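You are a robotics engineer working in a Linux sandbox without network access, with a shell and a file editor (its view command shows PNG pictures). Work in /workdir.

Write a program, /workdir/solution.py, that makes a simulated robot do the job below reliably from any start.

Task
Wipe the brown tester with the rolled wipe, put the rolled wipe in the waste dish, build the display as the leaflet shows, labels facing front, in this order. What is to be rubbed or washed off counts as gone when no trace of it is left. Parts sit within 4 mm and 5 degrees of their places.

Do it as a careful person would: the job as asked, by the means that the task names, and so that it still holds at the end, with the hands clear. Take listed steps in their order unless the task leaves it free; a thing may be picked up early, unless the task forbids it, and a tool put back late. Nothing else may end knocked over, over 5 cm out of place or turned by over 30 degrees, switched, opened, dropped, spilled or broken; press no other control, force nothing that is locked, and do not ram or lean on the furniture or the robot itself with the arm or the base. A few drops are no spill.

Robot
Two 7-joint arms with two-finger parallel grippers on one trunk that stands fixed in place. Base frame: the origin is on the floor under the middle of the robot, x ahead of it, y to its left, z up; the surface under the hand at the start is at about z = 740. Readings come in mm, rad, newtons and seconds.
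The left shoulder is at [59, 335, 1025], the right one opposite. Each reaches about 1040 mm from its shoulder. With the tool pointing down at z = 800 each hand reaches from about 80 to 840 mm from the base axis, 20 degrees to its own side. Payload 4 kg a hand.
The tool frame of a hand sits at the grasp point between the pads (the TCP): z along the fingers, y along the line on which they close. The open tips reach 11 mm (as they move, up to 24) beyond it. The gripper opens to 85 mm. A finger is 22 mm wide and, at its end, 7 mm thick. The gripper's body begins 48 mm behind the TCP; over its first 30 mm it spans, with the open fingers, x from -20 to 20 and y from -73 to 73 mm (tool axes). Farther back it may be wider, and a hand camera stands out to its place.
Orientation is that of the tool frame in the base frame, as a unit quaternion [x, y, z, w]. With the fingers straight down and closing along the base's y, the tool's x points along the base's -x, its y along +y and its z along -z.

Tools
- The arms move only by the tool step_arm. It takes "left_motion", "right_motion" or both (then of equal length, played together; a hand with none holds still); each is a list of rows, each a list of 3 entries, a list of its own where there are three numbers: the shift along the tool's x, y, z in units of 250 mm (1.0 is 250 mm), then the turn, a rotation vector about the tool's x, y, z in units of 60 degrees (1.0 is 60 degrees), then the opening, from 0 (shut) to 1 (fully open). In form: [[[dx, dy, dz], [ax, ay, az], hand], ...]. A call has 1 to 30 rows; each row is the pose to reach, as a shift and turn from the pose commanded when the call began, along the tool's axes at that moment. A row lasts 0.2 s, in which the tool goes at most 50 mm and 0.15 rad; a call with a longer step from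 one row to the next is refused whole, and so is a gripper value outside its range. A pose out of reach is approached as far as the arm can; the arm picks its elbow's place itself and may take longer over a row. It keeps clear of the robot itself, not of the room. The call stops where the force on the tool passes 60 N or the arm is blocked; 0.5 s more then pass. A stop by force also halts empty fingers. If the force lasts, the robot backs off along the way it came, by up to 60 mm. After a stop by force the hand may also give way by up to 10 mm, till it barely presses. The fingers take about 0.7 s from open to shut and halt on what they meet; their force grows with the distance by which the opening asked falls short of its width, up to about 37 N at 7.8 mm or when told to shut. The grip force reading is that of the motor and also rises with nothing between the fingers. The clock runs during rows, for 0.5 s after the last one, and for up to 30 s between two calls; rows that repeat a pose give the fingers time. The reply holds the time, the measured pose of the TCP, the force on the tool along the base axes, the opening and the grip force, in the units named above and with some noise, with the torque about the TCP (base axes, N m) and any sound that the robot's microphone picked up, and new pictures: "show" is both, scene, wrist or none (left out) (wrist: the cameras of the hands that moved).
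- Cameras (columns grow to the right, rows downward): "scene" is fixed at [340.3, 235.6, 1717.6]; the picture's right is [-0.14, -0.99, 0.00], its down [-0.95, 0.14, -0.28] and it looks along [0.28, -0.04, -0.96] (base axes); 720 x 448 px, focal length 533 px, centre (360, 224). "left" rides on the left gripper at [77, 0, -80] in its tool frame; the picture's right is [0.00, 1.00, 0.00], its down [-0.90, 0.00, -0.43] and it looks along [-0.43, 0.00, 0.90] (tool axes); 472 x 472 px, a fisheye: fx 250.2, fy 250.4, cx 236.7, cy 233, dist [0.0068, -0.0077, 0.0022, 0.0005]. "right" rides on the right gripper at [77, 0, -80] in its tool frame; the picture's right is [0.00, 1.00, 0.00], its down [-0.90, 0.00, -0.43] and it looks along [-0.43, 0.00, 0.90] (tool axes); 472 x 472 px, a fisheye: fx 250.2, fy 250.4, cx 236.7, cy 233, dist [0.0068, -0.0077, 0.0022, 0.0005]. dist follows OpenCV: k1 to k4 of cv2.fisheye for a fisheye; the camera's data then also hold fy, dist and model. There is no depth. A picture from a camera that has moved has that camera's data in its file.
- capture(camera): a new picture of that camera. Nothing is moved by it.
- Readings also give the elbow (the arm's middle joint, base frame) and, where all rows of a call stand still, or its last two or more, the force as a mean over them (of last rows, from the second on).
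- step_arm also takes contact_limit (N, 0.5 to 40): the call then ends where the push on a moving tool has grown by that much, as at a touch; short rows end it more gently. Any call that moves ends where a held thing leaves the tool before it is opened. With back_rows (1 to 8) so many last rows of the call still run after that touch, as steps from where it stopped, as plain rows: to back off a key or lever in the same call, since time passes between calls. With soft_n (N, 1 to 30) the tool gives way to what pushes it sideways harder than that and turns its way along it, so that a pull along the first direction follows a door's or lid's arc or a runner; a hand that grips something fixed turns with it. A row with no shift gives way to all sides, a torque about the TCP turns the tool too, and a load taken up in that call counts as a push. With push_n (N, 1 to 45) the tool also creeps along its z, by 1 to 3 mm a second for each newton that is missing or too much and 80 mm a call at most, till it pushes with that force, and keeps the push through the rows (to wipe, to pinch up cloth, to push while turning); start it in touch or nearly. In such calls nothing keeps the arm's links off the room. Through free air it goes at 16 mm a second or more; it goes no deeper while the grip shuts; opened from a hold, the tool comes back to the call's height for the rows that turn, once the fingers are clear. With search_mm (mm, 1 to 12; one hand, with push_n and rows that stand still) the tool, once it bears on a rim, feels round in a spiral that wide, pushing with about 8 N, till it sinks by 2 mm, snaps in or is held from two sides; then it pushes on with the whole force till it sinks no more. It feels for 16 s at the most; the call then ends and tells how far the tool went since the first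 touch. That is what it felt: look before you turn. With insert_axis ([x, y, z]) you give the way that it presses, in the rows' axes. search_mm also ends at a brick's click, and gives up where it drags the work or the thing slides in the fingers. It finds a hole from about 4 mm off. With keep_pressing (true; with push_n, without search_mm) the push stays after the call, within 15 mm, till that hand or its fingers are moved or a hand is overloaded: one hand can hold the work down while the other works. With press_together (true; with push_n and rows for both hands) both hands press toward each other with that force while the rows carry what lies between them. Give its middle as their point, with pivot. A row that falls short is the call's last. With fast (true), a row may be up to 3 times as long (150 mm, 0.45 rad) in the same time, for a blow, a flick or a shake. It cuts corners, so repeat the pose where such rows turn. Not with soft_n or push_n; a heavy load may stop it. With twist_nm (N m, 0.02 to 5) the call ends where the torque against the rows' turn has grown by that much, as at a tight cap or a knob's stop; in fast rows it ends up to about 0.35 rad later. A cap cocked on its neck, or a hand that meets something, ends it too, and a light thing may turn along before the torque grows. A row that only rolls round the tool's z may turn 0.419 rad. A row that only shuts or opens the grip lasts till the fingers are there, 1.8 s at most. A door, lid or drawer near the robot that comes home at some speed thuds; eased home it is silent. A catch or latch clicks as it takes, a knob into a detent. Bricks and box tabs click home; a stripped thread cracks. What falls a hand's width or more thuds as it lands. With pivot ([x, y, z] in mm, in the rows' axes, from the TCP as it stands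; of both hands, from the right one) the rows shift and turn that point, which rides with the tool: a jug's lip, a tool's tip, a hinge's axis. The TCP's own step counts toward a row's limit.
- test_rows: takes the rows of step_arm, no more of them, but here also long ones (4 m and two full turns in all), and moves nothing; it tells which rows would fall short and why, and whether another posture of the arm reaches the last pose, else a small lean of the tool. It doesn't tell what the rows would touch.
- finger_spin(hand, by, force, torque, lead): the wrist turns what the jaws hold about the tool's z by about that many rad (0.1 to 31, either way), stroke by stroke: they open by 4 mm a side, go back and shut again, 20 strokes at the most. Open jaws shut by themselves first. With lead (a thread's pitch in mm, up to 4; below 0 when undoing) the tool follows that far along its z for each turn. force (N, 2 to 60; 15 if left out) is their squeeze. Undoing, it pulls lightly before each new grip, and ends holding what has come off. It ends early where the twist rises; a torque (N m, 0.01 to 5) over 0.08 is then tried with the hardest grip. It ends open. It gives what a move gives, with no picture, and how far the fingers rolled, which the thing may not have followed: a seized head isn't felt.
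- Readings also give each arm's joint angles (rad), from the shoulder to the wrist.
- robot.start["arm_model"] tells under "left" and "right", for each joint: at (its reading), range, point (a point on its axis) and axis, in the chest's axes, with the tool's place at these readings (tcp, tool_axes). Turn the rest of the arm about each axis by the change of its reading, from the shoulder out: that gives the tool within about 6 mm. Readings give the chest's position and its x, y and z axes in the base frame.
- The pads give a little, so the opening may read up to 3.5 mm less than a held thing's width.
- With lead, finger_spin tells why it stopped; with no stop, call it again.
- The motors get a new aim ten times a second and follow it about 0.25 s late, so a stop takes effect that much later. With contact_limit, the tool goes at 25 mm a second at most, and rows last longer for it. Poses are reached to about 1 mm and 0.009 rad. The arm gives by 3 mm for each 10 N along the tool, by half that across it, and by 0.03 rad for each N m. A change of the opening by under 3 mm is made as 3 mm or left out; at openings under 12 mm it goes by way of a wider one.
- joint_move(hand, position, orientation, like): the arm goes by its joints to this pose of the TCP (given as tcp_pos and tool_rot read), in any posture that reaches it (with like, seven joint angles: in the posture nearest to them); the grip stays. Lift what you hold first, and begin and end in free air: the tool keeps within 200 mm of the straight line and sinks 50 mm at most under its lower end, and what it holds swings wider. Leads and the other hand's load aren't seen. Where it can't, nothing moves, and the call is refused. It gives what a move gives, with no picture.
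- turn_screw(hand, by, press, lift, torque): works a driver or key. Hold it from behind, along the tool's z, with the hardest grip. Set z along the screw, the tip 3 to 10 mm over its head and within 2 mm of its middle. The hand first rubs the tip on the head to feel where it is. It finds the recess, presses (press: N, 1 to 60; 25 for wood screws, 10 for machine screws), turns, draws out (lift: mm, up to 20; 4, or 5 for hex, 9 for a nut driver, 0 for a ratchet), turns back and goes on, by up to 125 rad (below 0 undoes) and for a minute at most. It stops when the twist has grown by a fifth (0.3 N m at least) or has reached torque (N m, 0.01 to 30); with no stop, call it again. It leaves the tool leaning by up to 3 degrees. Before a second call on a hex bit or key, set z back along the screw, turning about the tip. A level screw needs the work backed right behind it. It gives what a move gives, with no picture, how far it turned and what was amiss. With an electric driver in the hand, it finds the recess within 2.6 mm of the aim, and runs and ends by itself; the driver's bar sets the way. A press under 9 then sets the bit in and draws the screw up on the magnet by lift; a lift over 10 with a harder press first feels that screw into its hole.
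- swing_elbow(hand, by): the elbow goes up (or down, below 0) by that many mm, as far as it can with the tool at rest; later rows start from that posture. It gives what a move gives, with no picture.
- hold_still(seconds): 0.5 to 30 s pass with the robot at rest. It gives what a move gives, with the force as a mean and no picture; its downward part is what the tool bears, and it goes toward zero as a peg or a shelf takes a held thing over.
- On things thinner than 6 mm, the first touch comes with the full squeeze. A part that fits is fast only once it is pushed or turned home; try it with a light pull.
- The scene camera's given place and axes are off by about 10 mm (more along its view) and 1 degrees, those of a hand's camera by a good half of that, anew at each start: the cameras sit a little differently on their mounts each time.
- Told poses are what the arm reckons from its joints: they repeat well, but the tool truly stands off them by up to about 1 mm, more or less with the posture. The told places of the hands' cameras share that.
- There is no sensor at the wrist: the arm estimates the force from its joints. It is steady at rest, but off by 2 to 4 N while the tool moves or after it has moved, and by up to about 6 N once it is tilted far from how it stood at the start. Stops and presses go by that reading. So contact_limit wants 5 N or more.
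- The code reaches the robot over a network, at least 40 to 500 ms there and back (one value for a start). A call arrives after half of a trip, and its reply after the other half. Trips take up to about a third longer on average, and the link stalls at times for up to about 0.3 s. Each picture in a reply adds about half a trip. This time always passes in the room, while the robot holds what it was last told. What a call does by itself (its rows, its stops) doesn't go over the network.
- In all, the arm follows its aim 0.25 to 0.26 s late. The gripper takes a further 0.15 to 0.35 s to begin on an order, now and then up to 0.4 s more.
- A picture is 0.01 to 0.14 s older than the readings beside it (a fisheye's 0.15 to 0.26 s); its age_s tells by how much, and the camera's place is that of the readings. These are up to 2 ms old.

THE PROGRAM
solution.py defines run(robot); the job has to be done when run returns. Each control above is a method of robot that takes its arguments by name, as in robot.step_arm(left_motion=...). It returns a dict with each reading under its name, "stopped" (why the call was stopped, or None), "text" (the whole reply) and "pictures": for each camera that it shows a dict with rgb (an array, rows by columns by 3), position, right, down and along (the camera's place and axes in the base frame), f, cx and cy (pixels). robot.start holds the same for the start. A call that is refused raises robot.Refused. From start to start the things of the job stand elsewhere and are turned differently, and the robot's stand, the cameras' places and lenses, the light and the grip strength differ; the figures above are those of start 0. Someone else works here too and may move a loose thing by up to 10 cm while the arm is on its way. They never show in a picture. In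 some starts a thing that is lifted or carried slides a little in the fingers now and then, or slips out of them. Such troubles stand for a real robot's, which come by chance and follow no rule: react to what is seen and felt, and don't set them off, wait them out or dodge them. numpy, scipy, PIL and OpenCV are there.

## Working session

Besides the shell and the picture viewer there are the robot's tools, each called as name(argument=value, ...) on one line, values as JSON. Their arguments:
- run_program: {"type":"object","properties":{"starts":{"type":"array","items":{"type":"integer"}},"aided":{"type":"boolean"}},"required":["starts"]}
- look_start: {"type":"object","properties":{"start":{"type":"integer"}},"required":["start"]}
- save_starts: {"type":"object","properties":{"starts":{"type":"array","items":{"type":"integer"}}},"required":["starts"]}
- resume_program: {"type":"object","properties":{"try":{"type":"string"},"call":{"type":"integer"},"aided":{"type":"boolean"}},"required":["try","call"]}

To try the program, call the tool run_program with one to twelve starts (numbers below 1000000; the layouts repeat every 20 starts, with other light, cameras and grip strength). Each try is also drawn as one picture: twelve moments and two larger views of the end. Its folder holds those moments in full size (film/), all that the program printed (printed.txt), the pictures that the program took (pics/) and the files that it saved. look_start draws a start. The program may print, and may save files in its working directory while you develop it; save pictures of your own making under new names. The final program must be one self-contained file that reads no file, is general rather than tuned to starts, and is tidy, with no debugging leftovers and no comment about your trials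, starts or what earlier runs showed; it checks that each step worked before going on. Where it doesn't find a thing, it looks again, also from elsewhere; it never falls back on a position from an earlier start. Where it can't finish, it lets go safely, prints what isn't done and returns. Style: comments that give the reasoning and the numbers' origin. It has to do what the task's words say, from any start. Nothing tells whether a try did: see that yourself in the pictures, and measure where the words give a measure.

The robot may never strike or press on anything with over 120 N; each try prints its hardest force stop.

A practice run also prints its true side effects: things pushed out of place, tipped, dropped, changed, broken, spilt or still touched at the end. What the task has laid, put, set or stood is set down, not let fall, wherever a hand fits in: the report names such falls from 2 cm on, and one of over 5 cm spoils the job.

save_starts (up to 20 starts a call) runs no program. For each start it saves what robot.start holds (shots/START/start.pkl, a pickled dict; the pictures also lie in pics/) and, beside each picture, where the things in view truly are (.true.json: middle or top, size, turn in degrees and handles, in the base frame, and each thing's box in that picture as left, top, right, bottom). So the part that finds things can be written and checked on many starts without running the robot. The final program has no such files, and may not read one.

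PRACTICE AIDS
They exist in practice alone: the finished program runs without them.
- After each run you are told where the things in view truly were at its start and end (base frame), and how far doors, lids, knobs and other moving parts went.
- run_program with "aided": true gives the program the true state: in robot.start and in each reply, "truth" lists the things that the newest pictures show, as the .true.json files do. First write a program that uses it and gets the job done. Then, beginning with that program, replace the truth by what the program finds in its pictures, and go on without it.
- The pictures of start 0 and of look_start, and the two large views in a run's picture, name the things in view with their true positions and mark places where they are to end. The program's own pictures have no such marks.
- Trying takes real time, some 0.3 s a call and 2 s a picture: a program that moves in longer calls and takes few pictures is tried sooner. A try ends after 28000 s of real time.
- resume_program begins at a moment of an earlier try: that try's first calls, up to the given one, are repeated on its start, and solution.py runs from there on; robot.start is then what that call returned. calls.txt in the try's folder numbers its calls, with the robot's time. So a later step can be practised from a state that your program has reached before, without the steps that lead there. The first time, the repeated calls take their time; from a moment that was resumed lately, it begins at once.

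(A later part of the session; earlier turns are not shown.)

```bash
cd /workdir; cat src/a_geometry* src/d_motion*
```

```text
import contextlib
import itertools

import cv2
import numpy as np
from scipy import ndimage
from scipy.optimize import least_squares
from scipy.spatial.transform import Rotation

# ---------------------------------------------------------------------------
# Geometry. Lengths are in mm, angles in degrees unless named otherwise.
# ---------------------------------------------------------------------------

X, Y, Z = np.eye(3)
FLAT = X + Y  # multiplying by this drops a vector's height


def unit(v):
    return v / (np.linalg.norm(v, axis=-1, keepdims=True) + 1e-12)


def turn(axis, degrees):
    return spin(np.radians(degrees) * np.asarray(axis, float))


def spin(rotation_vector):
    return Rotation.from_rotvec(rotation_vector).as_matrix()


def rotation_vector(matrix):
    return Rotation.from_matrix(matrix).as_rotvec()


def azimuth(v):
    return np.degrees(np.arctan2(v[..., 1], v[..., 0]))


def wrap(degrees, period=360):
    return (degrees + period / 2) % period - period / 2


class Pose:
    """A rigid frame: origin p, and axes as the columns of R."""

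    def __init__(self, p=(0, 0, 0), R=np.eye(3)):
        self.p, self.R = np.array(p, float), R

    def __mul__(self, other):
        return Pose(self.at(other.p), self.R @ other.R)

    def __add__(self, shift):
        return Pose(self.p + shift, self.R)

    def inverse(self):
        return Pose(-self.p @ self.R, self.R.T)

    def at(self, points):
        return np.asarray(points, float) @ self.R.T + self.p

    def local(self, points):
        return (np.asarray(points, float) - self.p) @ self.R

    def nudged(self, d):
        """Shifted by d[:3] and turned by d[3:] (rad), both in its own axes."""
        return self * Pose(d[:3], spin(d[3:]))

    def offset(self, other):
        """The nudge that leads from this pose to the other."""
        return np.r_[self.local(other.p), rotation_vector(self.R.T @ other.R)]

    def turned(self, R, about=None):
        about = self.p if about is None else about
        return Pose(about + R @ (self.p - about), R @ self.R)

    def toward(self, other, share):
        return self.nudged(self.offset(other) * share)

    @property
    def yaw(self):
        return azimuth(self.R[:, 0])

    @property
    def tilt(self):
        return np.degrees(np.arccos(np.clip(self.R[2, 2], -1, 1)))


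def standing(x, y, z, yaw):
    return Pose((x, y, z), turn(Z, yaw))


def box(x, y, z):
    """A box from three ranges; a single number r stands for -r to r."""
    return np.array([(-r, r) if np.isscalar(r) else r for r in (x, y, z)], float).T


def in_sight(eye, points, solids):
    """Which points no solid hides from the eye. A solid is a pose with its boxes."""
    free = np.ones(len(points), bool)
    for pose, boxes in solids:
        origin = pose.local(eye)
        ray = pose.local(points) - origin + 1e-9
        for low, high in boxes:
            a, b = (low - origin) / ray, (high - origin) / ray
            enter, leave = np.minimum(a, b).max(-1), np.maximum(a, b).min(-1)
            free &= (enter > leave) | (enter < 0) | (enter > 1)
    return free


def blocks(solids):
    """The solids' boxes as arrays of middles, of axes (as rows) and of half sizes."""
    found = [(pose.at((low + high) / 2), pose.R.T, (high - low) / 2) for pose, boxes in solids for low, high in boxes]
    return map(np.array, zip(*found))


def clearance(poses, body, solids, enough=40):
    """For each pose, how near the body (solids that ride on the pose) comes to the other solids.

    Two boxes are at least as far apart as their shadows on any line. The lines
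    tried are those of the separating axis theorem, so no thin plate is missed.
    """
    (middles, axes, halves), (centres, other_axes, other_halves) = blocks(body), blocks(solids)
    turns = np.array([pose.R.T for pose in poses])
    middles, axes = np.array([pose.p for pose in poses])[:, None] + middles @ turns, axes @ turns[:, None]
    arms, other_arms = axes * halves[..., None], other_axes * other_halves[..., None]
    extent = np.abs(arms).sum(-2)[:, :, None] + np.abs(other_arms).sum(-2)
    n, a, b = (np.abs(middles[:, :, None] - centres) < extent + enough).all(-1).nonzero()
    u, v = axes[n, a], other_axes[b]
    lines = np.concatenate([u, v, unit(np.cross(u[:, :, None], v[:, None])).reshape(-1, 9, 3)], 1)
    vectors = np.concatenate([(middles[n, a] - centres[b])[:, None], arms[n, a], other_arms[b]], 1)
    shadows = np.abs(lines @ vectors.transpose(0, 2, 1))
    gaps = np.full(len(poses), float(enough))
    np.minimum.at(gaps, n, (shadows[..., 0] - shadows[..., 1:].sum(-1)).max(1))
    return gaps


# ---------------------------------------------------------------------------
# Motion. Link lengths, shoulders and joint limits are those of arm_model.
# ---------------------------------------------------------------------------

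UPPER_ARM, FOREARM, HAND_LENGTH = 420.8, 314.4, 309.5
FULL_STRETCH = UPPER_ARM + FOREARM - 6
JOINT_LIMITS = np.array([3.054, 2.199, 3.054, 2.53, 3.054, 2.042, 3.054])
CAMERA_AT = np.array([77.0, 0, -80])
DOWN = np.diag([1.0, -1, -1])  # fingers down, camera on the +x side
# The table, the leaflet, which leans away from x = 835 on, and the robot's own chest.
ROOM = [box((460, 1300), 1000, (0, TABLE)), box((830, 900), 1000, (0, 790)), box((890, 1300), 1000, (0, 950)),
        box(100, 400, (0, 1100))]


class Trouble(Exception):
    """A step went wrong in a way that another try may mend."""


class NoWay(Trouble):
    """No free way leads to a pose."""


class Moved(Trouble):
    """A thing is not where it was."""

    def __init__(self, thing):
        super().__init__(f"the {thing.name} is not where it was")
        self.thing = thing


class Dropped(Moved):
    """A thing has slipped out of the fingers."""


class Thing:
    """Something on the table. `spread` is how freely it stands (see Fit)."""

    def __init__(self, name, shape, pose, spread, views=()):
        self.name, self.shape, self.pose, self.spread = name, shape, pose, spread
        self.views = list(views)  # the pictures that show it where it now is
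        self.least_support = 0.32  # one close picture gives 0.4 to 0.8 on the thing, under 0.3 beside it
        self.facing = 0  # for a tester: the evidence that its label is on its -y side


class Arm:
    """One arm. All poses are in a frame common to both: as told, plus `bias`."""

    def __init__(self, name, readings):
        self.name, self.side = name, 1 if name == "left" else -1
        self.shoulder = np.array([60, 335.4 * self.side, 1024.7])
        self.bias = np.zeros(3)
        self.load = self.hold = self.grip = None  # the thing in the fingers, its pose in tool axes, the grip
        self.read(readings)
        self.aim, self.opening = self.pose, 85

    def read(self, reply):
        def own(reading):
            return np.array(reply[f"{self.name}_{reading}"], float)

        self.pose = Pose(own("tcp_pos") + self.bias, Rotation.from_quat(own("tool_rot")).as_matrix())
        self.joints, self.elbow, self.gap = own("joint angles"), own("elbow"), float(own("opening"))
        self.force = own("ft_force")
        if self.load:
            self.load.pose = self.pose * self.hold

    def motion(self, offsets):
        """Rows for step_arm, in its units of 250 mm, 60 degrees and the full opening."""
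        return {f"{self.name}_motion": [[(d[:3] / 250).tolist(), (d[3:] / np.radians(60)).tolist(),
                                         float(self.opening / 85)] for d in offsets]}

    def solids(self):
        """The hand with the wrist, the forearm and the upper arm."""
        found = [(self.pose, hand_boxes(self.gap) + WRIST_BOXES)]
        for end in (self.pose.at((0, 0, -HAND_LENGTH)), self.shoulder):
            along = Rotation.align_vectors([end - self.elbow], [Z])[0].as_matrix()
            found.append((Pose(self.elbow, along), [box(55, 55, (-50, np.linalg.norm(end - self.elbow) + 45))]))
        return found

    def body(self):
        """The hand and its load, as solids in tool axes."""
        if self.load:
            return [(Pose(), hand_boxes(self.gap) + WRIST_BOXES), (self.hold, self.load.shape.boxes)]
        return [(Pose(), hand_boxes(self.opening) + WRIST_BOXES)]

    def outward(self, point):
        return unit((point - self.shoulder) * FLAT)

    def leaning(self, point, camera_turn, lean):
        """Fingers down at a point, with the wrist leaning back toward the shoulder."""
        outward = self.outward(point)
        return turn(np.cross(outward, Z), lean) @ turn(Z, azimuth(outward) + camera_turn) @ DOWN

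    def stretch(self, pose):
        return np.linalg.norm(pose.p - HAND_LENGTH * pose.R[:, 2] - self.shoulder)

    def within_reach(self, pose):
        """The pose, leaned back about its TCP as far as the arm's length asks."""
        for _ in range(30):
            excess = self.stretch(pose) - FULL_STRETCH
            if excess < 0.3:
                break
            pose = pose.turned(turn(unit(np.cross(self.shoulder - pose.p, pose.R[:, 2])), excess / 5.4))
        return pose

    def links(self, poses, swivel=33):
        """The axes of upper arm and forearm for each pose. The robot holds its elbow about 33 degrees outward."""
        reach = np.array([pose.at((0, 0, -HAND_LENGTH)) for pose in poses]) - self.shoulder
        length, ahead = np.linalg.norm(reach, axis=1, keepdims=True), unit(reach)
        up = unit(Z - ahead[:, 2:] * ahead)
        out = np.cos(np.radians(swivel)) * up + self.side * np.sin(np.radians(swivel)) * np.cross(up, ahead)
        cosine = np.minimum((UPPER_ARM ** 2 - FOREARM ** 2 + length ** 2) / (2 * length * UPPER_ARM), 0.9999)
        upper = cosine * ahead + np.sqrt(1 - cosine ** 2) * out
        fore = unit(reach - UPPER_ARM * upper)
        hinge = unit(np.cross(upper, fore))
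        return [np.stack([np.cross(hinge, link), hinge, link], 2) for link in (upper, fore)]

    def postures(self, poses):
        """Joint angles for each pose: shoulder and wrist are both z-y-z Euler joints."""
        def euler(M):
            return [np.arctan2(M[:, 1, 2], M[:, 0, 2]), np.arccos(np.clip(M[:, 2, 2], -1, 1)),
                    np.arctan2(M[:, 2, 1], -M[:, 2, 0])]

        upper, fore = self.links(poses)
        elbow = np.arccos((upper[:, :, 2] * fore[:, :, 2]).sum(1))
        wrist = fore.transpose(0, 2, 1) @ np.array([pose.R for pose in poses]) * (-1, -1, 1)
        angles = np.stack([*euler(upper), elbow, *euler(wrist)], 1)
        return angles * ((-1, 1, 1, 1, 1, 1, 1) if self.side > 0 else (1, 1, -1, 1, -1, 1, -1))

    def strain(self, poses, onward=False):
        """0 for an easy pose, growing toward the joints' ends, infinite beyond them.

        With `onward` the poses are a way that starts from the joints as they stand.
        """
        angles = self.postures(poses)
        if onward:
            angles = np.unwrap(np.vstack([self.joints, angles]), axis=0)[1:]
        room = np.column_stack([JOINT_LIMITS[3:] - np.abs(angles[:, 3:]), np.abs(angles[:, 5])])
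        stretch = np.array([self.stretch(pose) for pose in poses])
        cost = (np.maximum(1 - room / (0.4, 0.8, 0.3, 0.9, 0.7), 0) ** 2).sum(1)
        cost += np.maximum(1 - (FULL_STRETCH - stretch) / 30, 0) ** 2
        return np.where((room > (0.05, 0.2, 0.05, 0.2, 0.15)).all(1) & (stretch < FULL_STRETCH + 0.5), cost, np.inf)


def straight(start, end, step=25, angle=0.14):
    """Rows from one pose to another; a row may go 50 mm and 0.15 rad at most."""
    d = start.offset(end)
    count = int(max(np.linalg.norm(d[:3]) / step, np.linalg.norm(d[3:]) / angle)) + 1
    return [start.toward(end, (k + 1) / count) for k in range(count)]


def chain(poses, step=25):
    return [row for a, b in zip(poses, poses[1:]) for row in straight(a, b, step)]


def lean_and_yaw(R):
    """Splits an orientation into the lean from straight down and the turn about the fingers."""
    lean = unit(np.cross(R[:, 2], Z)) * np.arccos(np.clip(-R[2, 2], -1, 1))
    return lean, azimuth((spin(lean).T @ R)[:, 0])


def righting(pose, about):
    """Rows that turn a leaning tool about a point until its fingers are down."""
    return chain([pose.turned(spin(-lean_and_yaw(pose.R)[0] * k), about) for k in np.linspace(0, 1, 5)])


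def routes(arm, start, goal):
    """Ways from start to goal, easiest first: up, across (perhaps along a lane near the robot), down.

    A load is carried low, and over the table.
    """
    (lean_a, yaw_a), (lean_b, yaw_b) = lean_and_yaw(start.R), lean_and_yaw(goal.R)
    # The last joint can't pass the place where the camera faces the shoulder.
    roll = np.degrees(arm.joints[6] - arm.postures([goal])[0, 6]) * arm.side
    sweep = roll + wrap(yaw_b - yaw_a - roll)
    turning_rows = (abs(sweep) + np.degrees(np.linalg.norm(lean_b - lean_a))) / 7.5
    (xa, ya, za), (xb, yb, zb) = start.p, goal.p
    lanes = itertools.product((585, 540) if arm.load else (585, 500, 420),
                              ((ya, yb), ((ya + yb) / 2, yb), (ya, (ya + yb) / 2)))
    tracks = [[(xa, ya), (xb, yb)]] + [[(xa, ya), (x, y1), (x, y2), (xb, yb)] for x, (y1, y2) in lanes]
    plans = [np.array([start.p, goal.p])] + [np.insert(track, 2, max(za, zb) + rise, axis=1)
                                             for rise in (0, 25, 50, 80, 115, 155, 200) for track in tracks]

    def marks(points):
        return np.r_[0, np.cumsum(np.linalg.norm(np.diff(points, axis=0), axis=1) + 1e-6)]

    for plan in sorted(plans, key=lambda plan: marks([start.p, *plan, goal.p])[-1] + 3 * bool(arm.load) * plan[:, 2].max()):
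        along = marks(plan)
        shares = np.linspace(0, 1, int(max(along[-1] / 25, turning_rows)) + 2)
        points = np.transpose([np.interp(shares * along[-1], along, column) for column in plan.T])
        across = [Pose(point, spin(lean_a + (lean_b - lean_a) * k) @ turn(Z, yaw_a + sweep * k) @ DOWN)
                  for point, k in zip(points, shares)]
        rows = [start, *straight(start, across[0]), *across[1:], *straight(across[-1], goal)]
        yield chain([arm.within_reach(row) for row in rows], 45)


class Mover:
    """Moves the arms among the things that are known so far."""

    def __init__(self, robot):
        self.robot = robot
        self.left, self.right = self.arms = Arm("left", robot.start), Arm("right", robot.start)
        self.things, self.room = {}, ROOM

    def other(self, arm):
        return self.right if arm is self.left else self.left

    def solids(self, arm=None, skip=()):
        """The things, and the arm other than `arm`, as solids."""
        found = [(thing.pose, thing.shape.boxes) for thing in self.things.values() if thing not in skip]
        return found + self.other(arm).solids() if arm else found

    def gaps(self, arm, poses):
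        return clearance(poses, arm.body(), [(Pose(), self.room), *self.solids(arm, [arm.load])])

    def call(self, control, **arguments):
        reply = getattr(self.robot, control)(**arguments)
        for arm in self.arms:
            arm.read(reply)
        for arm in self.arms:
            if arm.load and arm.gap < arm.grip.width / 2:
                thing, arm.load = arm.load, None
                for each in self.arms:
                    each.aim = each.pose
                raise Dropped(thing)
        return reply

    def play(self, paths, **options):
        """Plays rows of poses, one list for each arm. Returns whether a touch ended them."""
        count = max(map(len, paths.values()))
        paths = {arm: path + path[-1:] * (count - len(path)) for arm, path in paths.items()}
        done = 0
        while done < count:
            offsets = {arm: np.array([arm.aim.offset(row) for row in path[done:done + 30]])
                       for arm, path in paths.items()}
            # A call's turn is kept under half a circle, where a rotation vector would flip.
            size = min(np.cumprod(np.linalg.norm(d[:, 3:], axis=1) < 2.9).sum() for d in offsets.values())
            motions = {key: rows for arm in paths for key, rows in arm.motion(offsets[arm][:size]).items()}
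            reply = self.call("step_arm", **motions, **options)
            done += size
            short = [arm for arm, path in paths.items()
                     if (np.abs(path[done - 1].offset(arm.pose)) > (8, 8, 8, 0.1, 0.1, 0.1)).any()]
            for arm, path in paths.items():
                arm.aim = arm.pose if reply["stopped"] or arm in short else path[done - 1]
            if reply["stopped"]:
                if "as was asked" in reply["stopped"]:
                    return True
                if "left the tool" in reply["stopped"]:
                    self.call("hold_still", seconds=1.5)  # the fingers shut, which tells who lost the thing
                raise Trouble(reply["stopped"])
            if short:
                raise NoWay(f"the {short[0].name} arm fell short of its aim")
        return False

    def move(self, arm, pose, step=25, **options):
        return self.play({arm: straight(arm.aim, pose, step) + [pose]}, **options)

    def set_opening(self, arm, opening):
        arm.opening = opening
        self.play({arm: [arm.aim]})

    def settle(self, arm, pose, step=25):
        """Goes to a pose and works off most of the mm or so by which the arm misses it."""
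        for _ in range(3):
            self.move(arm, pose, step)
            if np.linalg.norm(arm.pose.at([0, 0, 60]) - pose.at([0, 0, 60])) < 0.6:
                break
            arm.aim = arm.aim.toward(arm.pose, 0.6)

    def lift(self, arm, rise, step=15):
        self.play({arm: chain([arm.aim] + [arm.within_reach(row) for row in straight(arm.aim, arm.aim + rise * Z, step)])})

    def route(self, arm, goal):
        """The easiest way that keeps 25 mm from everything, or else the roomiest.

        Near its two ends a way may be as tight as they are.
        """
        ends = self.gaps(arm, [arm.aim, goal])
        best, least = None, np.inf
        for rank, rows in enumerate(routes(arm, arm.aim, goal)):
            if least < 0.1 + 0.005 * rank:
                break
            strain = arm.strain(rows, onward=True)
            strain = strain[np.isfinite(strain).argmax():]
            if np.isinf(strain).any():
                continue
            from_ends = np.linalg.norm([[row.p - end.p for end in (arm.aim, goal)] for row in rows], axis=2)
            wanted = np.minimum((ends + 0.12 * from_ends).min(1), 25)
            lack = (np.maximum(wanted - self.gaps(arm, rows), 0) / np.maximum(wanted, 4)).max()
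            cost = lack + 0.25 * (strain.max() - strain[[0, -1]].max()) + 0.005 * rank
            if lack < 0.5 and cost < least:
                best, least = rows, cost
        if best is None:
            raise NoWay(f"the {arm.name} arm has no free way to {goal.p.round()}")
        return best

    def travel(self, arm, goal):
        if (np.abs(arm.aim.offset(goal)) < (4, 4, 4, 0.05, 0.05, 0.05)).all():
            self.move(arm, goal)
            return
        if arm.joints[5] < 0:  # `postures` doesn't hold for a wrist that is bent backward
            self.play({arm: righting(arm.aim, (arm.load or arm).pose.p)})
        self.play({arm: self.route(arm, goal) + [goal]})

    def lean_into(self, arm, goal, about):
        """Comes to a pose with the wrist bent backward: first with the fingers down, then leaning about a point."""
        rows = righting(goal, about)[::-1]
        self.travel(arm, rows[0])
        self.play({arm: chain([*rows, goal])})

    def park(self, arm):
        """Out of the other arm's way, high over the table's front corner. Only the wipe is taken along."""
        if arm.load and arm.load.shape is not WIPE:
            return
        point = np.array([560 if arm.load else 450, 520 * arm.side, 1010.0])
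        pose = Pose(point, arm.leaning(point, 60 * arm.side, 0))
        if np.linalg.norm(arm.aim.p - point) > 30:
            self.travel(arm, pose)
        # The elbow drifts from move to move; here there is room to bring it back.
        usual = arm.postures([pose])[0]
        if not arm.load and np.abs(arm.joints - usual).max() > 0.4:
            with contextlib.suppress(self.robot.Refused):
                self.call("joint_move", hand=arm.name, position=(point - arm.bias).tolist(),
                          orientation=Rotation.from_matrix(pose.R).as_quat().tolist(), like=usual.tolist())
                arm.aim = pose
```

```bash
cd /workdir; cat src/b_shapes* src/c_vision*
```

```text
# ---------------------------------------------------------------------------
# The shapes of the things, measured in calibrated pictures. Each has its
# origin under its middle, z up, its width along x and its front toward -y.
# ---------------------------------------------------------------------------

def along_loop(corners, spacing):
    """Points, tangents and outward normals along an anticlockwise polygon."""
    parts = []
    for a, b in zip(corners, np.roll(corners, -1, 0)):
        count = int(np.linalg.norm(b - a) / spacing + 0.4)
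        tangent = unit(b - a)
        parts += [(a + (b - a) * (k + 0.5) / count, tangent, tangent[::-1] * (1, -1)) for k in range(count)]
    return np.array(parts).transpose(1, 0, 2)


def rim(x, y, z, width, depth, corner=0, hole=False, spacing=5):
    """The straight sides of a level rectangle, less its rounded corners."""
    half = np.array([width, depth]) / 2
    points, tangents, outward = along_loop(half * [(-1, -1), (1, -1), (1, 1), (-1, 1)], spacing)
    straight = np.abs(points * tangents).sum(1) < np.abs(tangents) @ half - corner
    flat = np.stack([points + (x, y), tangents, -outward if hole else outward])[:, straight]
    edges = np.pad(flat, ((0, 0), (0, 0), (0, 1)))
    edges[0, :, 2] = z
    return edges


class Rims:
    """A thing that is known by the rims of its level faces."""

    def __init__(self, rims, boxes, shade, hiders=()):
        self.edges, self.boxes, self.shade, self.hiders = np.concatenate(rims, 1), boxes, shade, hiders

    def outline(self, eye):
        return self.edges

    def level_edges(self):
        return self.edges[0, ::2], self.edges[2, ::2]


class Plate:
    """A flat part, from its outline (x, z) and its thickness.

    A dark part (one with a `shade`) shows best by its silhouette. Bare wood has the
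    colour of what lies behind it, and shows by the creases between its faces too.
    """

    def __init__(self, corners, thickness, boxes, shade):
        self.thickness, self.boxes, self.shade, self.hiders = thickness, boxes, shade, ()
        self.edges = np.insert(along_loop(np.array(corners, float), 4), 1, 0, axis=2)

    def outline(self, eye):
        points, tangents, outward = self.edges
        parts = []
        for face in (Y, -Y):
            edge = points + face * self.thickness / 2
            wide, narrow = (eye - edge) @ face > 0, ((eye - edge) * outward).sum(1) > 0
            shows = wide | narrow if self.shade is None else wide != narrow
            parts.append(np.stack([edge, tangents, outward + face])[:, shows])
        return np.concatenate(parts, 1)

    def level_edges(self):
        top = self.edges[0, self.edges[2, :, 2] > 0.99]
        top = top[(top[:, 2, None] == top[:, 2]).sum(1) > 2][::2]  # not the floors of notches
        sides = np.repeat([Y, -Y], len(top), 0)
        return np.tile(top, (2, 1)) + sides * self.thickness / 2, sides


class Oval:
    """A bottle: rows of height, half width and half depth of its oval sections."""

    def __init__(self, rows, squareness, boxes, shade=None):
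        self.rows, self.power, self.boxes, self.shade, self.hiders = np.array(rows, float), squareness, boxes, shade, ()
        self.height = self.rows[-1, 0]
        levels = np.unique(np.r_[self.rows[:, 0], np.arange(2, self.height, 3)])
        self.skin = self.surface(levels[:, None], np.arange(0, 360, 7.5))
        around = np.roll(self.skin, -1, 1) - np.roll(self.skin, 1, 1)
        self.normals = unit(np.cross(around, np.gradient(self.skin, axis=0)))
        self.normals[0], self.normals[-1] = -Z, Z

    def halves(self, z):
        return [np.interp(z, self.rows[:, 0], self.rows[:, k]) for k in (1, 2)]

    def surface(self, z, degrees):
        (a, b), c, s = self.halves(z), np.cos(np.radians(degrees)), np.sin(np.radians(degrees))
        radius = (np.abs(c) ** self.power + np.abs(s) ** self.power) ** (-1 / self.power)
        return np.stack(np.broadcast_arrays(a * radius * c, b * radius * s, z), -1)

    def outline(self, eye):
        """The outline runs where the skin turns away from the eye."""
        facing = (unit(eye - self.skin) * self.normals).sum(-1)
        grid = np.concatenate([self.skin, self.normals, facing[..., None]], -1)
        pairs = np.concatenate([np.stack([grid, np.roll(grid, 1, 1)]).reshape(2, -1, 7),
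                                np.stack([grid[:-1], grid[1:]]).reshape(2, -1, 7)], 1)
        a, b = pairs[:, pairs[0, :, 6] * pairs[1, :, 6] < 0]
        crossing = a + (b - a) * (a[:, 6] / (a[:, 6] - b[:, 6]))[:, None]
        points, normals = crossing[:, :3], crossing[:, 3:6]
        ahead = points[:, None] + unit(eye - points)[:, None] * np.arange(4, 130, 5)[:, None]
        width, depth = self.halves(ahead[..., 2])
        inside = np.abs(ahead[..., 0] / width) ** self.power + np.abs(ahead[..., 1] / depth) ** self.power < 0.9
        clear = ~(inside & (ahead[..., 2] > 0) & (ahead[..., 2] < self.height)).any(1)
        return np.stack([points, unit(np.cross(normals, eye - points)), normals])[:, clear]

    def level_edges(self):
        ring = self.surface(self.height - 4, np.arange(0, 360, 10))
        return ring, np.cross(np.roll(ring, -1, 0) - np.roll(ring, 1, 0), Z)


class Lying:
    """A bottle on its wide side, as the search needs it. `inner` is the bottle's pose in it."""

    def __init__(self, bottle):
        self.bottle, self.shade = bottle, None
        self.inner = Pose((0, bottle.height / 2, bottle.rows[:, 2].max()), turn(X, 90))

    def level_edges(self):
        points, _, normals = self.bottle.outline(self.inner.local(5000 * Z))[:, ::2]
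        return self.inner.at(points * (1, 0, 1)).round(3), normals @ self.inner.R.T


def hand_boxes(opening):
    """The hand's bulk in tool axes; the fingers swing forward as they shut."""
    g = opening / 2
    tip = 24 - 13 * (g / 42.5) ** 2.5
    finger = [((g, g + 9), 11, (tip - 12, tip)), ((g, g + 15), 11, (tip - 38, tip - 12)),
              ((g, g + 18), 14, (tip - 45, tip - 33)), ((min(g, 8 + g / 2), g + 32), 20, (-48, tip - 42))]
    return ([box(x, sorted((s * y[0], s * y[1])), z) for y, x, z in finger for s in (1, -1)]
            + [box(20, 64 + g / 4, (-100, -48)), box(40, 42, (-150, -98))])


# Behind the palm: the wrist, the hand camera, the plug opposite to it, and the arm's own camera.
WRIST_BOXES = [box(46, 46, (-350, -150)), box((40, 101), 20, (-130, -79)), box((-58, -28), 20, (-123, -83)),
               box((40, 86), 45, (-182, -132))]

TABLE, TRAY = 740, 748  # the tray and the parts' board are 8 mm thick
DECK, STEP = 21, 46  # heights of the base's deck and of its back row's step
SLOT_X = 108
POCKETS = {"pink": (-64, 24), "teal": (0, 24), "orange": (64, 24), "brown": (-45, -24), "grey": (45, -24)}
RED, GREEN, BLUE = np.eye(3)

# The base's lit wood is redder than the table and than its own shaded hollows.
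BASE = Rims([rim(0, 0, DECK, 248, 144, 5), rim(0, 24, STEP, 196.2, 46, 5)]
            + [rim(s * SLOT_X, 0, DECK, 7.1, 126, 1, True, 4) for s in (1, -1)]
            + [rim(x, y, *((STEP, 55.6, 38.5) if y > 0 else (DECK, 64.2, 40.3)), 6, True) for x, y in POCKETS.values()],
            [box(124, 72, (0, DECK)), box(98, (1, 47), (0, STEP))], RED,
            hiders=[box(97.5, (1.5, 46.5), (0, STEP - 0.5))])

TALL = Oval([(0, 22, 14.2), (4, 24.1, 15.8), (20, 24.9, 16.3), (75, 25, 16), (88, 23.5, 15.8), (100, 20.3, 13.6),
             (110, 16.9, 11.7), (118, 15.4, 9.8), (134, 14.4, 9.6), (141, 14.1, 9.8), (144, 12.5, 8.5)], 2.75,
            [box(25, 16.5, (0, 100)), box(20, 13.5, (100, 116)), box(15, 11, (116, 144))])
SHORT = Oval([(0, 26.6, 15.6), (4, 28.5, 16.6), (20, 28.8, 16.9), (35, 27.7, 16.4), (50, 26.4, 15.3), (63, 25, 15.1),
              (75, 26.2, 15.5), (85, 27, 16.3), (100, 27.4, 15.4), (108, 25.9, 15.1), (113, 21.4, 13), (116, 11.6, 6.7)],
             2.65, [box(29, 17, (0, 116))])
CHEEK = Plate([(-62, 0), (62, 0), (62, 125), (54.5, 125), (54.5, 99), (49.5, 99), (49.5, 125), (35, 125),
               (-30, 45), (-49.5, 45), (-49.5, 25), (-54.5, 25), (-54.5, 45), (-62, 45)], 6,
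              [box((-62, -30), 3, (0, 45)), box((-30, 2), 3, (0, 85)), box((2, 62), 3, (0, 125))], None)
HEADER = Plate([(-122, 0), (122, 0), (122, 115), (-122, 115)], 4, [box(122, 2, (0, 115))], -RED)
RAIL = Plate([(-122, 0), (122, 0), (122, 32), (-122, 32)], 4, [box(122, 2, (0, 32))], -RED)
DISH = Rims([rim(0, 0, 26.5, 159, 68.5, 12)], [box(80, 35, (0, 28))], None)
WIPE = Rims([rim(0, 0, 10, 105, 25, 0, spacing=3)], [box(53, 14, (-35, 20))], BLUE)  # lifted, its ends hang down


class Seat:
    """Where a thing is to stand, how deep the way in is, and where it hovers while its hold is measured."""

    def __init__(self, pose, entry=0, hover=(0, 0, 18)):
        self.pose, self.entry, self.hover = pose, entry, hover

    def on(self, frame):
        return Seat(frame * self.pose, self.entry, self.hover)


# The leaflet's steps, in the base's axes. Parts hover clear of what is built before them:
# the cheeks over the step, the back row before its neighbours, the front row over the rail.
SEATS = {"first cheek": Seat(standing(SLOT_X, 0, 9.3, 90), 12, (0, 0, 40)),
         "second cheek": Seat(standing(-SLOT_X, 0, 9.3, 90), 12, (0, 0, 40)),
         "header": Seat(standing(0, 52, 98.5, 0), 36, (0, 0, 46)),
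         "rail": Seat(standing(0, -52, 26, 0), 28, (0, 0, 40)),
         **{name: Seat(standing(x, y, STEP - 7, 0), 7, (0, -45, 24)) for name, (x, y) in POCKETS.items() if y > 0},
         **{name: Seat(standing(x, y, DECK - 7, 0), 7, (0, 0, 48)) for name, (x, y) in POCKETS.items() if y < 0}}


# ---------------------------------------------------------------------------
# Vision: known shapes are fitted to the edges in the hand cameras' pictures.
# ---------------------------------------------------------------------------

class View:
    """One picture of a hand camera. `mounts` holds each camera's correction."""

    def __init__(self, hand, picture, solids, mounts):
        self.hand, self.lens, self.solids, self.mounts = hand, picture, solids, mounts
        self.image = cv2.GaussianBlur(picture["rgb"].astype(np.float32), (0, 0), 0.7)
        axes = np.array([picture[k] for k in ("right", "down", "along")], float).T
        self.told = Pose(picture["position"], Rotation.from_matrix(axes).as_matrix())

    @property
    def camera(self):
        return self.told * self.mounts[self.hand]

    def project(self, points):
        """OpenCV's fisheye model."""
        c, lens = self.camera.local(points), self.lens
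        radius = np.hypot(c[..., 0], c[..., 1]) + 1e-9
        angle = np.arctan2(radius, c[..., 2])
        bent = angle * np.polyval([*lens["dist"][::-1], 1], np.minimum(angle, 1.3) ** 2)
        return c[..., :2] * (bent / radius)[..., None] * (lens["f"], lens["fy"]) + (lens["cx"], lens["cy"])

    def colours(self, pixels):
        flat = pixels.reshape(len(pixels), -1, 2).astype(np.float32)
        seen = cv2.remap(self.image, flat, None, cv2.INTER_LINEAR, borderMode=cv2.BORDER_REPLICATE)
        return seen.reshape(*pixels.shape[:-1], 3)

    def sees(self, points, solids=()):
        """Which points lie in the lit disc (radius 255 px) with nothing in between."""
        pixels = self.project(points) - 236
        free = (np.abs(pixels).max(-1) < 230) & (np.linalg.norm(pixels, axis=-1) < 245)
        free[free] = in_sight(self.camera.p, points[free], [*self.solids, *solids])
        return free


def contrast(before, after, shade):
    """Edge strength: the change of colour, relative to the brightness there.

    Where the shape's colour tells which way the change must go (`shade`, from
    outside to inside), edges that go the other way don't count.
    """
    step = before - after
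    size = np.linalg.norm(step, axis=-1) / 1.7 if shade is None else np.maximum(step @ shade, 0)
    return size, size / ((before + after).mean(-1) / 2 + 20)


def edge_offsets(view, pixels, normals, shade, window):
    """Distance in px to the likeliest edge along each normal, and its credit (0 to 1)."""
    steps = np.arange(-2 * window - 2, 2 * window + 2.1, 0.5)
    along = normals[:, ::-1] * (1, -1)
    grid = (pixels[:, None, None] + steps[:, None, None] * normals[:, None, None]
            + np.array([-1.5, 0, 1.5])[:, None] * along[:, None, None])
    line = view.colours(grid).mean(2)
    size, strength = contrast(line[:, :-2], line[:, 2:], shade)
    left, middle, right = size[:, :-2], size[:, 1:-1], size[:, 2:]
    place = steps[2:-2] + 0.25 * (right - left) / np.maximum(2 * middle - left - right, 1e-3)
    # Grain gives strengths of about 0.015, faint real edges about 0.05.
    credit = strength[:, 1:-1] ** 2 / (strength[:, 1:-1] ** 2 + 0.05 ** 2)
    credit *= (middle >= left) & (middle > right)
    best = (credit * np.exp(-0.5 * np.minimum(place / window, 9) ** 2)).argmax(1)
    rows = np.arange(len(best))
    return place[rows, best], credit[rows, best]


def measure(shape, pose, view, solids, window):
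    """For each visible outline point: its edge's offset, credit and slope by the pose."""
    points, tangents, outward = shape.outline(pose.local(view.camera.p))
    seen = view.sees(pose.at(points), [*solids, (pose, shape.hiders)])
    if isinstance(shape, Plate) and abs(pose.p[2] - TRAY) < 1.4:
        seen &= points[:, 2] > 1  # its holder on the parts' board hides the lower edge
    if not seen.any():
        return np.zeros(0), np.zeros(0), np.zeros((0, 6))
    points, tangents, outward = points[seen], tangents[seen], outward[seen]
    pixels = view.project(pose.at(points))
    slopes = (view.project(pose.at(points[:, None] + 0.1 * np.eye(3))) - pixels[:, None]) / 0.1
    normals = unit(np.einsum("ni,nij->nj", tangents, slopes))[:, ::-1] * (1, -1)
    pull = np.einsum("nij,nj->ni", slopes, normals)
    sign = np.where((pull * outward).sum(1) < 0, -1, 1)[:, None]
    offsets, credit = edge_offsets(view, pixels, normals * sign, shape.shade, window)
    return offsets, credit, np.hstack([pull, np.cross(points, pull)]) * sign


class Fit:
    """A shape's pose, refined on the pictures' edges within a given spread.

    `spread` is how far each of the six coordinates may differ from the guess
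    (mm, then degrees; about the shape's own axes). `support` is the share of
    the visible outline that lies on an edge, `count` the number of its points.
    """

    def __init__(self, shape, guess, views, spread, solids=(), windows=(4, 3, 2, 1.5, 1, 1)):
        prior = np.diag(np.r_[spread[:3], np.radians(spread[3:])] ** -2.0)
        self.pose = guess
        for window in windows:
            found = [measure(shape, self.pose, view, solids, window) for view in views]
            offsets, credit, slopes = (np.concatenate(part) for part in zip(*found))
            step = np.zeros(6)
            for _ in range(4):
                misses = offsets - slopes @ step
                weights = credit / (1 + (2 * misses / window) ** 2) / window ** 2
                self.information = slopes.T @ (slopes * weights[:, None])
                step = np.linalg.solve(self.information + prior,
                                       slopes.T @ (weights * offsets) - prior @ guess.offset(self.pose))
            self.pose = self.pose.nudged(step)
        self.count = len(offsets)
        self.support = (credit * np.exp(-0.5 * misses ** 2)).sum() / max(self.count, 1)


def search(shape, views, centre, reach, yaws, keep, solids=(), cell=2.0):
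    """The `keep` best upright poses within `reach` (x, y) of centre, with their scores.

    The pictures are laid onto the planes of the shape's level edges. There an
    edge looks the same from everywhere, so the evidence of all pictures can be
    added up and the shape's edges slid over it.
    """
    points, outward = shape.level_edges()
    rim = int(np.linalg.norm(points[:, :2], axis=1).max() / cell) + 2
    nx, ny = (int(r / cell) for r in reach)
    xs, ys = (c + cell * np.arange(-n - rim, n + rim + 1) for c, n in zip(centre, (nx, ny)))
    bins = 24
    evidence = {}
    for height in np.unique(points[:, 2]):
        plane = np.stack(np.broadcast_arrays(xs[:, None], ys, centre[2] + height), -1)
        total, looks = np.zeros((bins, len(xs), len(ys)), np.float32), 1.0
        for view in views:
            seen = view.sees(plane[::4, ::4], solids).repeat(4, 0).repeat(4, 1)[:len(xs), :len(ys)]
            if seen.any():
                laid = cv2.GaussianBlur(view.colours(view.project(plane)), (0, 0), 0.6)
                gx, gy = (np.gradient(laid, axis=k) / (laid.mean(-1, keepdims=True) + 20) for k in (0, 1))
                mix = np.eye(3) / 1.7 if shape.shade is None else -np.array([shape.shade]).T
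                gx, gy = (gx @ mix).astype(np.float32), (gy @ mix).astype(np.float32)
                energy = (gx ** 2 + gy ** 2).sum(-1) + 1e-9
                credit = seen * energy / (energy + 0.05 ** 2)
                for k, a in enumerate(np.arange(bins) * 2 * np.pi / bins):
                    part = gx * np.float32(np.cos(a)) + gy * np.float32(np.sin(a))
                    part = part if shape.shade is None else np.maximum(part, 0)
                    total[k] += credit * (((part ** 2).sum(-1) / energy) ** 4 - 0.15)
                looks = looks + seen
        evidence[height] = total / np.float32(looks)
    scores = np.zeros((len(yaws), 2 * nx + 1, 2 * ny + 1), np.float32)
    for score, yaw in zip(scores, yaws):
        cells = np.round(points @ turn(Z, yaw).T / cell).astype(int) + rim
        facing = np.round((azimuth(outward) + yaw) * bins / 360).astype(int) % bins
        for (i, j, _), k, height in zip(cells, facing, points[:, 2]):
            score += evidence[height][k, i:i + 2 * nx + 1, j:j + 2 * ny + 1]
    best = scores.max(0) / len(points)
    peaks = np.argwhere(best == ndimage.maximum_filter(best, int(20 / cell) | 1))
    peaks = sorted(map(tuple, peaks), key=lambda ij: -best[ij])[:keep]
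    return [(standing(xs[i + rim], ys[j + rim], centre[2], yaws[scores[:, i, j].argmax()]), best[i, j])
            for i, j in peaks]


def calibrate(views, guess):
    """How one camera sits on its hand, and where that arm sees the base.

    Each picture of the base tells where the camera was relative to it. With
    the hand turned several ways, only one mount makes all of them agree.
    """
    sightings = []
    for view in views:
        start = search(BASE, [view], guess.p, (26, 26), guess.yaw + np.arange(-4, 5), 1)[0][0]
        fit = Fit(BASE, start, [view], (10, 10, 10, 2, 2, 2))
        if fit.count > 350 and fit.support > 0.6:
            # The arm's own reckoning is off by some tenths of a mm with each posture.
            noise = np.linalg.inv(fit.information) + np.diag([0.2, 0.2, 0.2, 0.0005, 0.0005, 0.0005]) ** 2
            sightings.append((view.told, view.camera.inverse() * fit.pose, np.linalg.inv(np.linalg.cholesky(noise))))

    def unpack(d):
        return Pose().nudged(d[:6]), guess.nudged(np.r_[d[6:8], 0, 0, 0, d[8]])

    def misses(d):
        mount, base = unpack(d)
        errors = [weight @ base.offset(told * mount * seen) for told, seen, weight in sightings]
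        return np.concatenate([*errors, d[:6] / [8, 8, 8, 0.02, 0.02, 0.02], d[6:] / 100])

    solved = least_squares(misses, np.zeros(9), loss="soft_l1", f_scale=2, x_scale="jac")
    return *unpack(solved.x), len(sightings)


def skin_colour(shape, pose, view, heights, angles, solids):
    """The mean colour of a patch of a bottle, and how well the picture shows it (0 to 1)."""
    z, a = np.array(heights, float)[:, None], np.array(angles, float)
    points = shape.surface(z, a)
    normals = unit(np.cross(shape.surface(z, a + 1) - points, points - shape.surface(z - 1, a)))
    eye = pose.local(view.camera.p) - points
    facing = (unit(eye) * normals).sum(-1) * view.sees(pose.at(points), solids)
    sharpness = np.clip(facing * 250 / np.linalg.norm(eye, axis=-1), 0, 1) * (facing > 0.2)
    weights = sharpness[..., None] + 1e-9
    return (view.colours(view.project(pose.at(points))) * weights).sum((0, 1)) / weights.sum(), sharpness.mean()
```

```bash
cd /workdir; cat src/e_finder*
```

```text
# ---------------------------------------------------------------------------
# Finding the things and keeping track of them.
# ---------------------------------------------------------------------------

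FOUND = 0.42  # over several pictures a shape has a support of 0.5 and more on its thing, 0.2 to 0.4 elsewhere
STANDING, SLOTTED, LYING = (3, 3, 0.3, 0.1, 0.1, 6), (3, 3, 0.3, 3, 0.1, 3), (4, 5, 4, 4, 5, 6)  # spreads, see Fit
# A tester's colour as the log ratio of body to cap, which no light or camera changes by more than 0.15.
TINTS = {TALL: {"pink": (-0.28, -0.95, -0.76), "teal": (-1.21, -0.53, -0.54), "orange": (-0.07, -0.5, -1.07)},
         SHORT: {"brown": (-0.75, -0.9, -1.05), "grey": (0.27, 0.22, 0.11)}}
# Where the holders and the dish are on the parts' board, as seen from the header.
BOARD = {"first cheek": (CHEEK, -45, -49.5), "second cheek": (CHEEK, 45, -97), "rail": (RAIL, 0, -144.5),
         "dish": (DISH, 30, -198.5)}
# Each label has a patch that differs between front and back (a barcode, a fruit, beans): colour
# channel, heights, angles, heights of a plain band, and the log ratio above which it is the back.
MARKS = {"pink": (1, (74, 78, 82), (-21, -17, 17, 21), (91, 94), 0.45),
         "teal": (0, (79, 81, 83), (-21, -17, 17, 21), (91, 94), 0.45),
         "orange": (2, (55, 58, 61), (-6, 0, 6), (44, 46), -0.35),
         "grey": (1, (66, 68, 70), (-19, -15, 15, 19), (78, 82), 0.33),
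         "brown": (2, (38, 40, 42), (-18, 0, 18), (52, 55), -0.16)}


class Finder(Mover):
    """Looks with the hand cameras: the right one serves the tray, the left one the parts' board."""

    def __init__(self, robot):
        super().__init__(robot)
        self.mounts = {arm.name: Pose() for arm in self.arms}
        self.homes = []  # where the testers stood at first

    def snap(self, arm):
        """A picture is up to 0.26 s old, so it is taken after a row at rest."""
        picture = self.call("step_arm", show="wrist", **arm.motion([np.zeros(6)]))["pictures"][arm.name]
        view = View(arm.name, picture, [(arm.pose, hand_boxes(arm.gap)), *self.other(arm).solids()], self.mounts)
        view.told += arm.bias
        return view

    def look(self, arm, thing, points, bearing, elevation, distance):
        """A picture of some points of a thing, from as near to the given side as the arm gets."""
        middle, solids = points.mean(0), self.solids(arm, [thing, arm.load])
        # The picture is free from 30 degrees before the tool's z (10 with a load) to 25 behind it.
        centre, width = ((8, 0), (8, 25)) if arm.load else ((-8, 0), (18, 25))
        poses, costs = [], []
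        for swing, rise in itertools.product((0, 20, -20, 45, -45), (0, 12, 25)):
            back = turn(Z, bearing + swing) @ turn(Y, -elevation - rise) @ X
            eye = middle + distance * back
            loss = (swing / 40) ** 2 + (rise / 20) ** 2 + 4 * (1 - in_sight(eye, points, solids).mean())
            for share, yaw in itertools.product((0, 0.4, 0.7, 1), range(0, 360, 30)):
                R = turn(unit(np.cross(Z, back)), (90 - elevation - rise) * share) @ turn(Z, yaw) @ DOWN
                pose = arm.within_reach(Pose(eye - R @ CAMERA_AT, R))
                ray = pose.local(middle) - CAMERA_AT
                off = (np.degrees(np.arctan2(ray[:2], ray[2])) - centre) / width
                poses.append(pose)
                costs.append(loss + off @ off + np.linalg.norm(arm.aim.offset(pose)[3:]) / 4)
        costs = np.array(costs) + 5 * arm.strain(poses)
        free = (k for k in np.argsort(costs) if costs[k] < 9 and self.gaps(arm, [poses[k]])[0] > 25)
        for k in itertools.islice(free, 8):
            with contextlib.suppress(NoWay):
                self.travel(arm, poses[k])
                return self.snap(arm)
        raise NoWay(f"the {arm.name} camera can't be brought to see {middle.round()}")

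    def look_around(self, arm, thing, point):
        """Up to three pictures of the surroundings of a point."""
        views = []
        for swing, elevation in ((-65, 55), (0, 65), (65, 55)):
            with contextlib.suppress(NoWay):
                views.append(self.look(arm, thing, point[None], azimuth(-arm.outward(point)) + swing, elevation, 290))
        return views or self.sweep(arm)

    def sweep(self, arm):
        """Six pictures of the arm's own half of the table, from over 100 mm above everything."""
        views, middle = [], 135 + 295 * arm.side
        self.park(self.other(arm))
        for x, y, camera_turn, lean in ((520, 190, 90, 0), (570, 20, 80, 5), (540, -160, 90, 10),
                                        (600, -30, 0, 5), (560, -100, -80, 10), (450, 40, -90, 20)):
            point = np.array([x, middle + y * arm.side, 1000.0])
            self.travel(arm, arm.within_reach(Pose(point, arm.leaning(point, camera_turn * arm.side, lean))))
            views.append(self.snap(arm))
        return views

    def calibrated_sweep(self, arm, base=None):
        """A sweep, and pictures of the base with the hand turned three ways to calibrate the camera."""
        for _ in range(3):
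            views = self.sweep(arm)
            if base is None:
                base = search(BASE, views, (640, 100, TABLE), (150, 300), np.arange(-178, 0, 4), 1, cell=3)[0][0]
            for camera_turn in (-100, 0, 100):
                R = arm.leaning(base.p, camera_turn * arm.side, 20)
                self.travel(arm, arm.within_reach(Pose(base.p - R @ (CAMERA_AT + (-55, 0, 295)), R)))
                views.append(self.snap(arm))
            mount, base, sightings = calibrate(views, base)
            if sightings >= 3:
                self.mounts[arm.name] = mount
                return views, base
            base = None
        raise Trouble("the display's base was not found")

    def confirmed(self, shape, views, guesses, skip=()):
        """Those guesses that fit the pictures and are not inside a known thing, best first."""
        solids, (low, high) = self.solids(skip=skip), shape.boxes[0]
        core = [(Pose((low + high) / 2 * FLAT + (high[2] - 10) * Z), [box(1, 1, 1)])]
        fits = []
        for guess in guesses:
            spread = SLOTTED if isinstance(shape, Plate) else LYING if guess.tilt > 45 else STANDING
            fits.append((Fit(shape, guess, views, spread, solids), spread))
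        chosen = []
        for fit, spread in sorted(fits, key=lambda entry: -entry[0].support):
            if fit.support > FOUND and fit.count > 40 and clearance([fit.pose], core, solids)[0] > 4:
                chosen.append(Thing(None, shape, fit.pose, spread, views))
                solids.append((fit.pose, shape.boxes))
        return chosen

    def guesses(self, shape, views, centre, reach, keep, skip=()):
        radius = np.linalg.norm(shape.level_edges()[0][:, :2], axis=1).max()
        yaws = np.arange(-180, 180 if shape is CHEEK else 0, np.clip(250 / radius, 2, 15))
        return [pose for pose, _ in search(shape, views, centre, reach, yaws, keep, self.solids(skip=skip))]

    def seek(self, shape, views, centre, reach, keep):
        return self.confirmed(shape, views, self.guesses(shape, views, centre, reach, keep))

    def is_called(self, candidate, name, skip=()):
        """Testers of one shape are told apart by their colour."""
        shape, solids = candidate.shape, self.solids(skip=skip)
        if shape not in TINTS:
            return True
        colours = []
        for depths in ((40, 34), (4, 2)):
            seen = [skin_colour(shape, candidate.pose, view, shape.height - np.array(depths), range(0, 360, 20), solids)
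                    for view in candidate.views]
            colours.append(np.average([colour for colour, _ in seen], 0, [weight + 1e-9 for _, weight in seen]) + 1)
        misses = {key: np.linalg.norm(np.log(colours[0] / colours[1]) - tint) for key, tint in TINTS[shape].items()}
        return misses[name] == min(misses.values()) < 0.9

    def enter(self, name, candidates):
        thing = next((candidate for candidate in candidates if self.is_called(candidate, name)), None)
        if not thing:
            raise Trouble(f"the {name} was not found")
        thing.name, self.things[name] = name, thing

    def find_tray_things(self, views):
        centre, reach = (650, self.things["base"].pose.p[1] - 290, TRAY), (190, 260)
        for shape, names in TINTS.items():
            candidates = self.seek(shape, views, centre, reach, 8)
            for name in names:
                self.enter(name, candidates)
        self.enter("wipe", self.seek(WIPE, views, centre, reach, 6))

    def find_board_things(self, views):
        """The parts are packed with their print toward the robot."""
        self.enter("header", self.seek(HEADER, views, (650, self.things["base"].pose.p[1] + 310, TRAY), (190, 260), 3))
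        header = self.things["header"].pose
        for name, (shape, x, y) in BOARD.items():
            place = standing(*header.p, header.yaw) * standing(x, y, 0, 0)
            guesses = [place * standing(0, dy, 0, yaw) for dy in (0, 3, -3) for yaw in (0, 180)[:1 + (shape is CHEEK)]]
            self.enter(name, self.confirmed(shape, views, guesses) or self.seek(shape, views, place.p, (110, 110), 25))

    def survey(self):
        """Calibrates both cameras and finds everything."""
        self.things = {}
        self.room = [*ROOM, box((460, 900), 1000, (0, 900))]  # nothing on the table is taller than 160 mm
        for arm in self.arms:
            with contextlib.suppress(NoWay):
                self.park(arm)
        right_views, right_base = self.calibrated_sweep(self.right)
        left_views, base = self.calibrated_sweep(self.left, right_base)
        # The arms reckon up to 3 mm apart; the left one's frame is made the common one.
        shift = base.p - right_base.p
        self.right.bias += shift
        self.right.aim += shift
        self.right.pose += shift
        for view in right_views:
            view.told += shift
        self.things["base"] = Thing("base", BASE, base, STANDING)
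        for arm, views, find in ((self.left, left_views, self.find_board_things),
                                 (self.right, right_views, self.find_tray_things)):
            known = dict(self.things)
            try:
                find(views)
            except Trouble:
                self.things = known
                find(self.sweep(arm) + self.look_around(arm, None, np.array([650, base.p[1] + 300 * arm.side, 800])))
        self.room = ROOM
        self.homes = [self.things[name].pose.p for name in POCKETS]

    def refit(self, thing, views, spread=None):
        """Whether new pictures show the thing about where it is thought to be; its pose is refined."""
        spread, solids = spread or thing.spread, self.solids(skip=[thing])
        fit = Fit(thing.shape, thing.pose, views, spread, solids)
        if fit.support < thing.least_support or fit.count < 20:
            return False
        if thing.views and np.linalg.norm(fit.pose.p - thing.pose.p) < 4:
            views = thing.views[-9:] + views
            fit = Fit(thing.shape, thing.pose, views, spread, solids, (2, 1.5, 1, 1))
        thing.pose, thing.views = fit.pose, views
        return True

    def nearest_arm(self, thing):
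        """The arm to look with: an empty one, if there is one."""
        return min(self.arms, key=lambda arm: (bool(arm.load), -arm.side * (thing.pose.p[1] - 60)))

    def relocate(self, thing, views, reach, skip):
        """Searches the pictures for a thing near its last place: upright or, for a tester, lying."""
        (x, y, _), shape = thing.pose.p, thing.shape
        guesses = []
        for level in (TRAY, TABLE):
            guesses += self.guesses(shape, views, (x, y, level), (reach, reach), 8, skip)
        if isinstance(shape, Oval):
            lying = Lying(shape)
            for level in (TABLE + 4, TABLE + DECK):
                guesses += [pose * standing(0, 0, 0, yaw) * lying.inner for yaw in (0, 180)
                            for pose in self.guesses(lying, views, (x, y, level), (reach, reach), 5, skip)]
            base = self.things["base"].pose
            guesses += [base * SEATS[name].pose for name in TINTS[shape]]
        for found in self.confirmed(shape, views, guesses, skip):
            if self.is_called(found, thing.name, skip):
                thing.pose, thing.spread, thing.views, thing.facing = found.pose, found.spread, views, 0
                return True
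        return False

    def find_again(self, thing):
        """Looks for a thing that is not where it was, first nearby, then farther out.

        In falling it may have upset testers near it, so those are looked at too.
        """
        arm = self.nearest_arm(thing)
        self.park(self.other(arm))
        arm.opening = arm.opening if arm.load else 85
        views = self.look_around(arm, thing, thing.pose.p * FLAT + (TRAY + 50) * Z)
        near = [each for each in map(self.things.get, POCKETS) if each not in (thing, self.left.load, self.right.load)
                and np.linalg.norm(each.pose.p - thing.pose.p) < 200]
        missing = []
        for each in [thing, *near]:
            fit = Fit(each.shape, each.pose, views, each.spread, self.solids(skip=[thing, each]))
            if fit.support < FOUND and (each is thing or fit.count > 60):
                missing.append(each)
            elif each is thing:
                thing.pose, thing.views = fit.pose, views
                thing.least_support *= 0.8  # a false alarm: in this light its edges are faint
        for reach in (115, 200, 330):
            for each in list(missing):
                if self.relocate(each, views, reach, missing):
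                    missing.remove(each)
            if thing not in missing:
                return
            views = views + self.sweep(arm if reach < 200 else self.other(arm))
        raise Trouble(f"the {thing.name} can't be found")

    def read_label(self, thing, views):
        """Adds the pictures' evidence on which side is the front, and turns the pose to match."""
        channel, heights, angles, plain, limit = MARKS[thing.name]
        for view, side in itertools.product(views, (1, -1)):
            (mark, a), (band, b) = (skin_colour(thing.shape, thing.pose, view, rows, np.add(angles, -90 * side),
                                                self.solids(skip=[thing])) for rows in (heights, plain))
            if min(a, b) > 0.2:
                thing.facing += side * min(a, b) * np.clip((limit - np.log(mark[channel] / band[channel])) / 0.2, -1, 1)
        if thing.facing < 0:
            thing.pose, thing.facing = thing.pose.turned(turn(Z, 180)), -thing.facing

    def settle_label(self, thing):
        """Looks at the tester's wide sides until it is clear which one bears the label."""
        arm = self.nearest_arm(thing)
        for elevation in (35, 50, 25):
            for side in sorted((1, -1), key=lambda side: -side * thing.pose.R[0, 1]):
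                if thing.facing > 0.6:
                    return
                _, heights, angles, plain, _ = MARKS[thing.name]
                patch = thing.shape.surface(np.array([*heights, *plain])[:, None], np.add(angles, -90 * side))
                with contextlib.suppress(NoWay):
                    self.park(self.other(arm))
                    view = self.look(arm, thing, thing.pose.at(patch.reshape(-1, 3)),
                                     azimuth(-side * thing.pose.R[:, 1]), elevation, 200)
                    if not self.refit(thing, [view]):
                        raise Moved(thing)
                    self.read_label(thing, [view])
```

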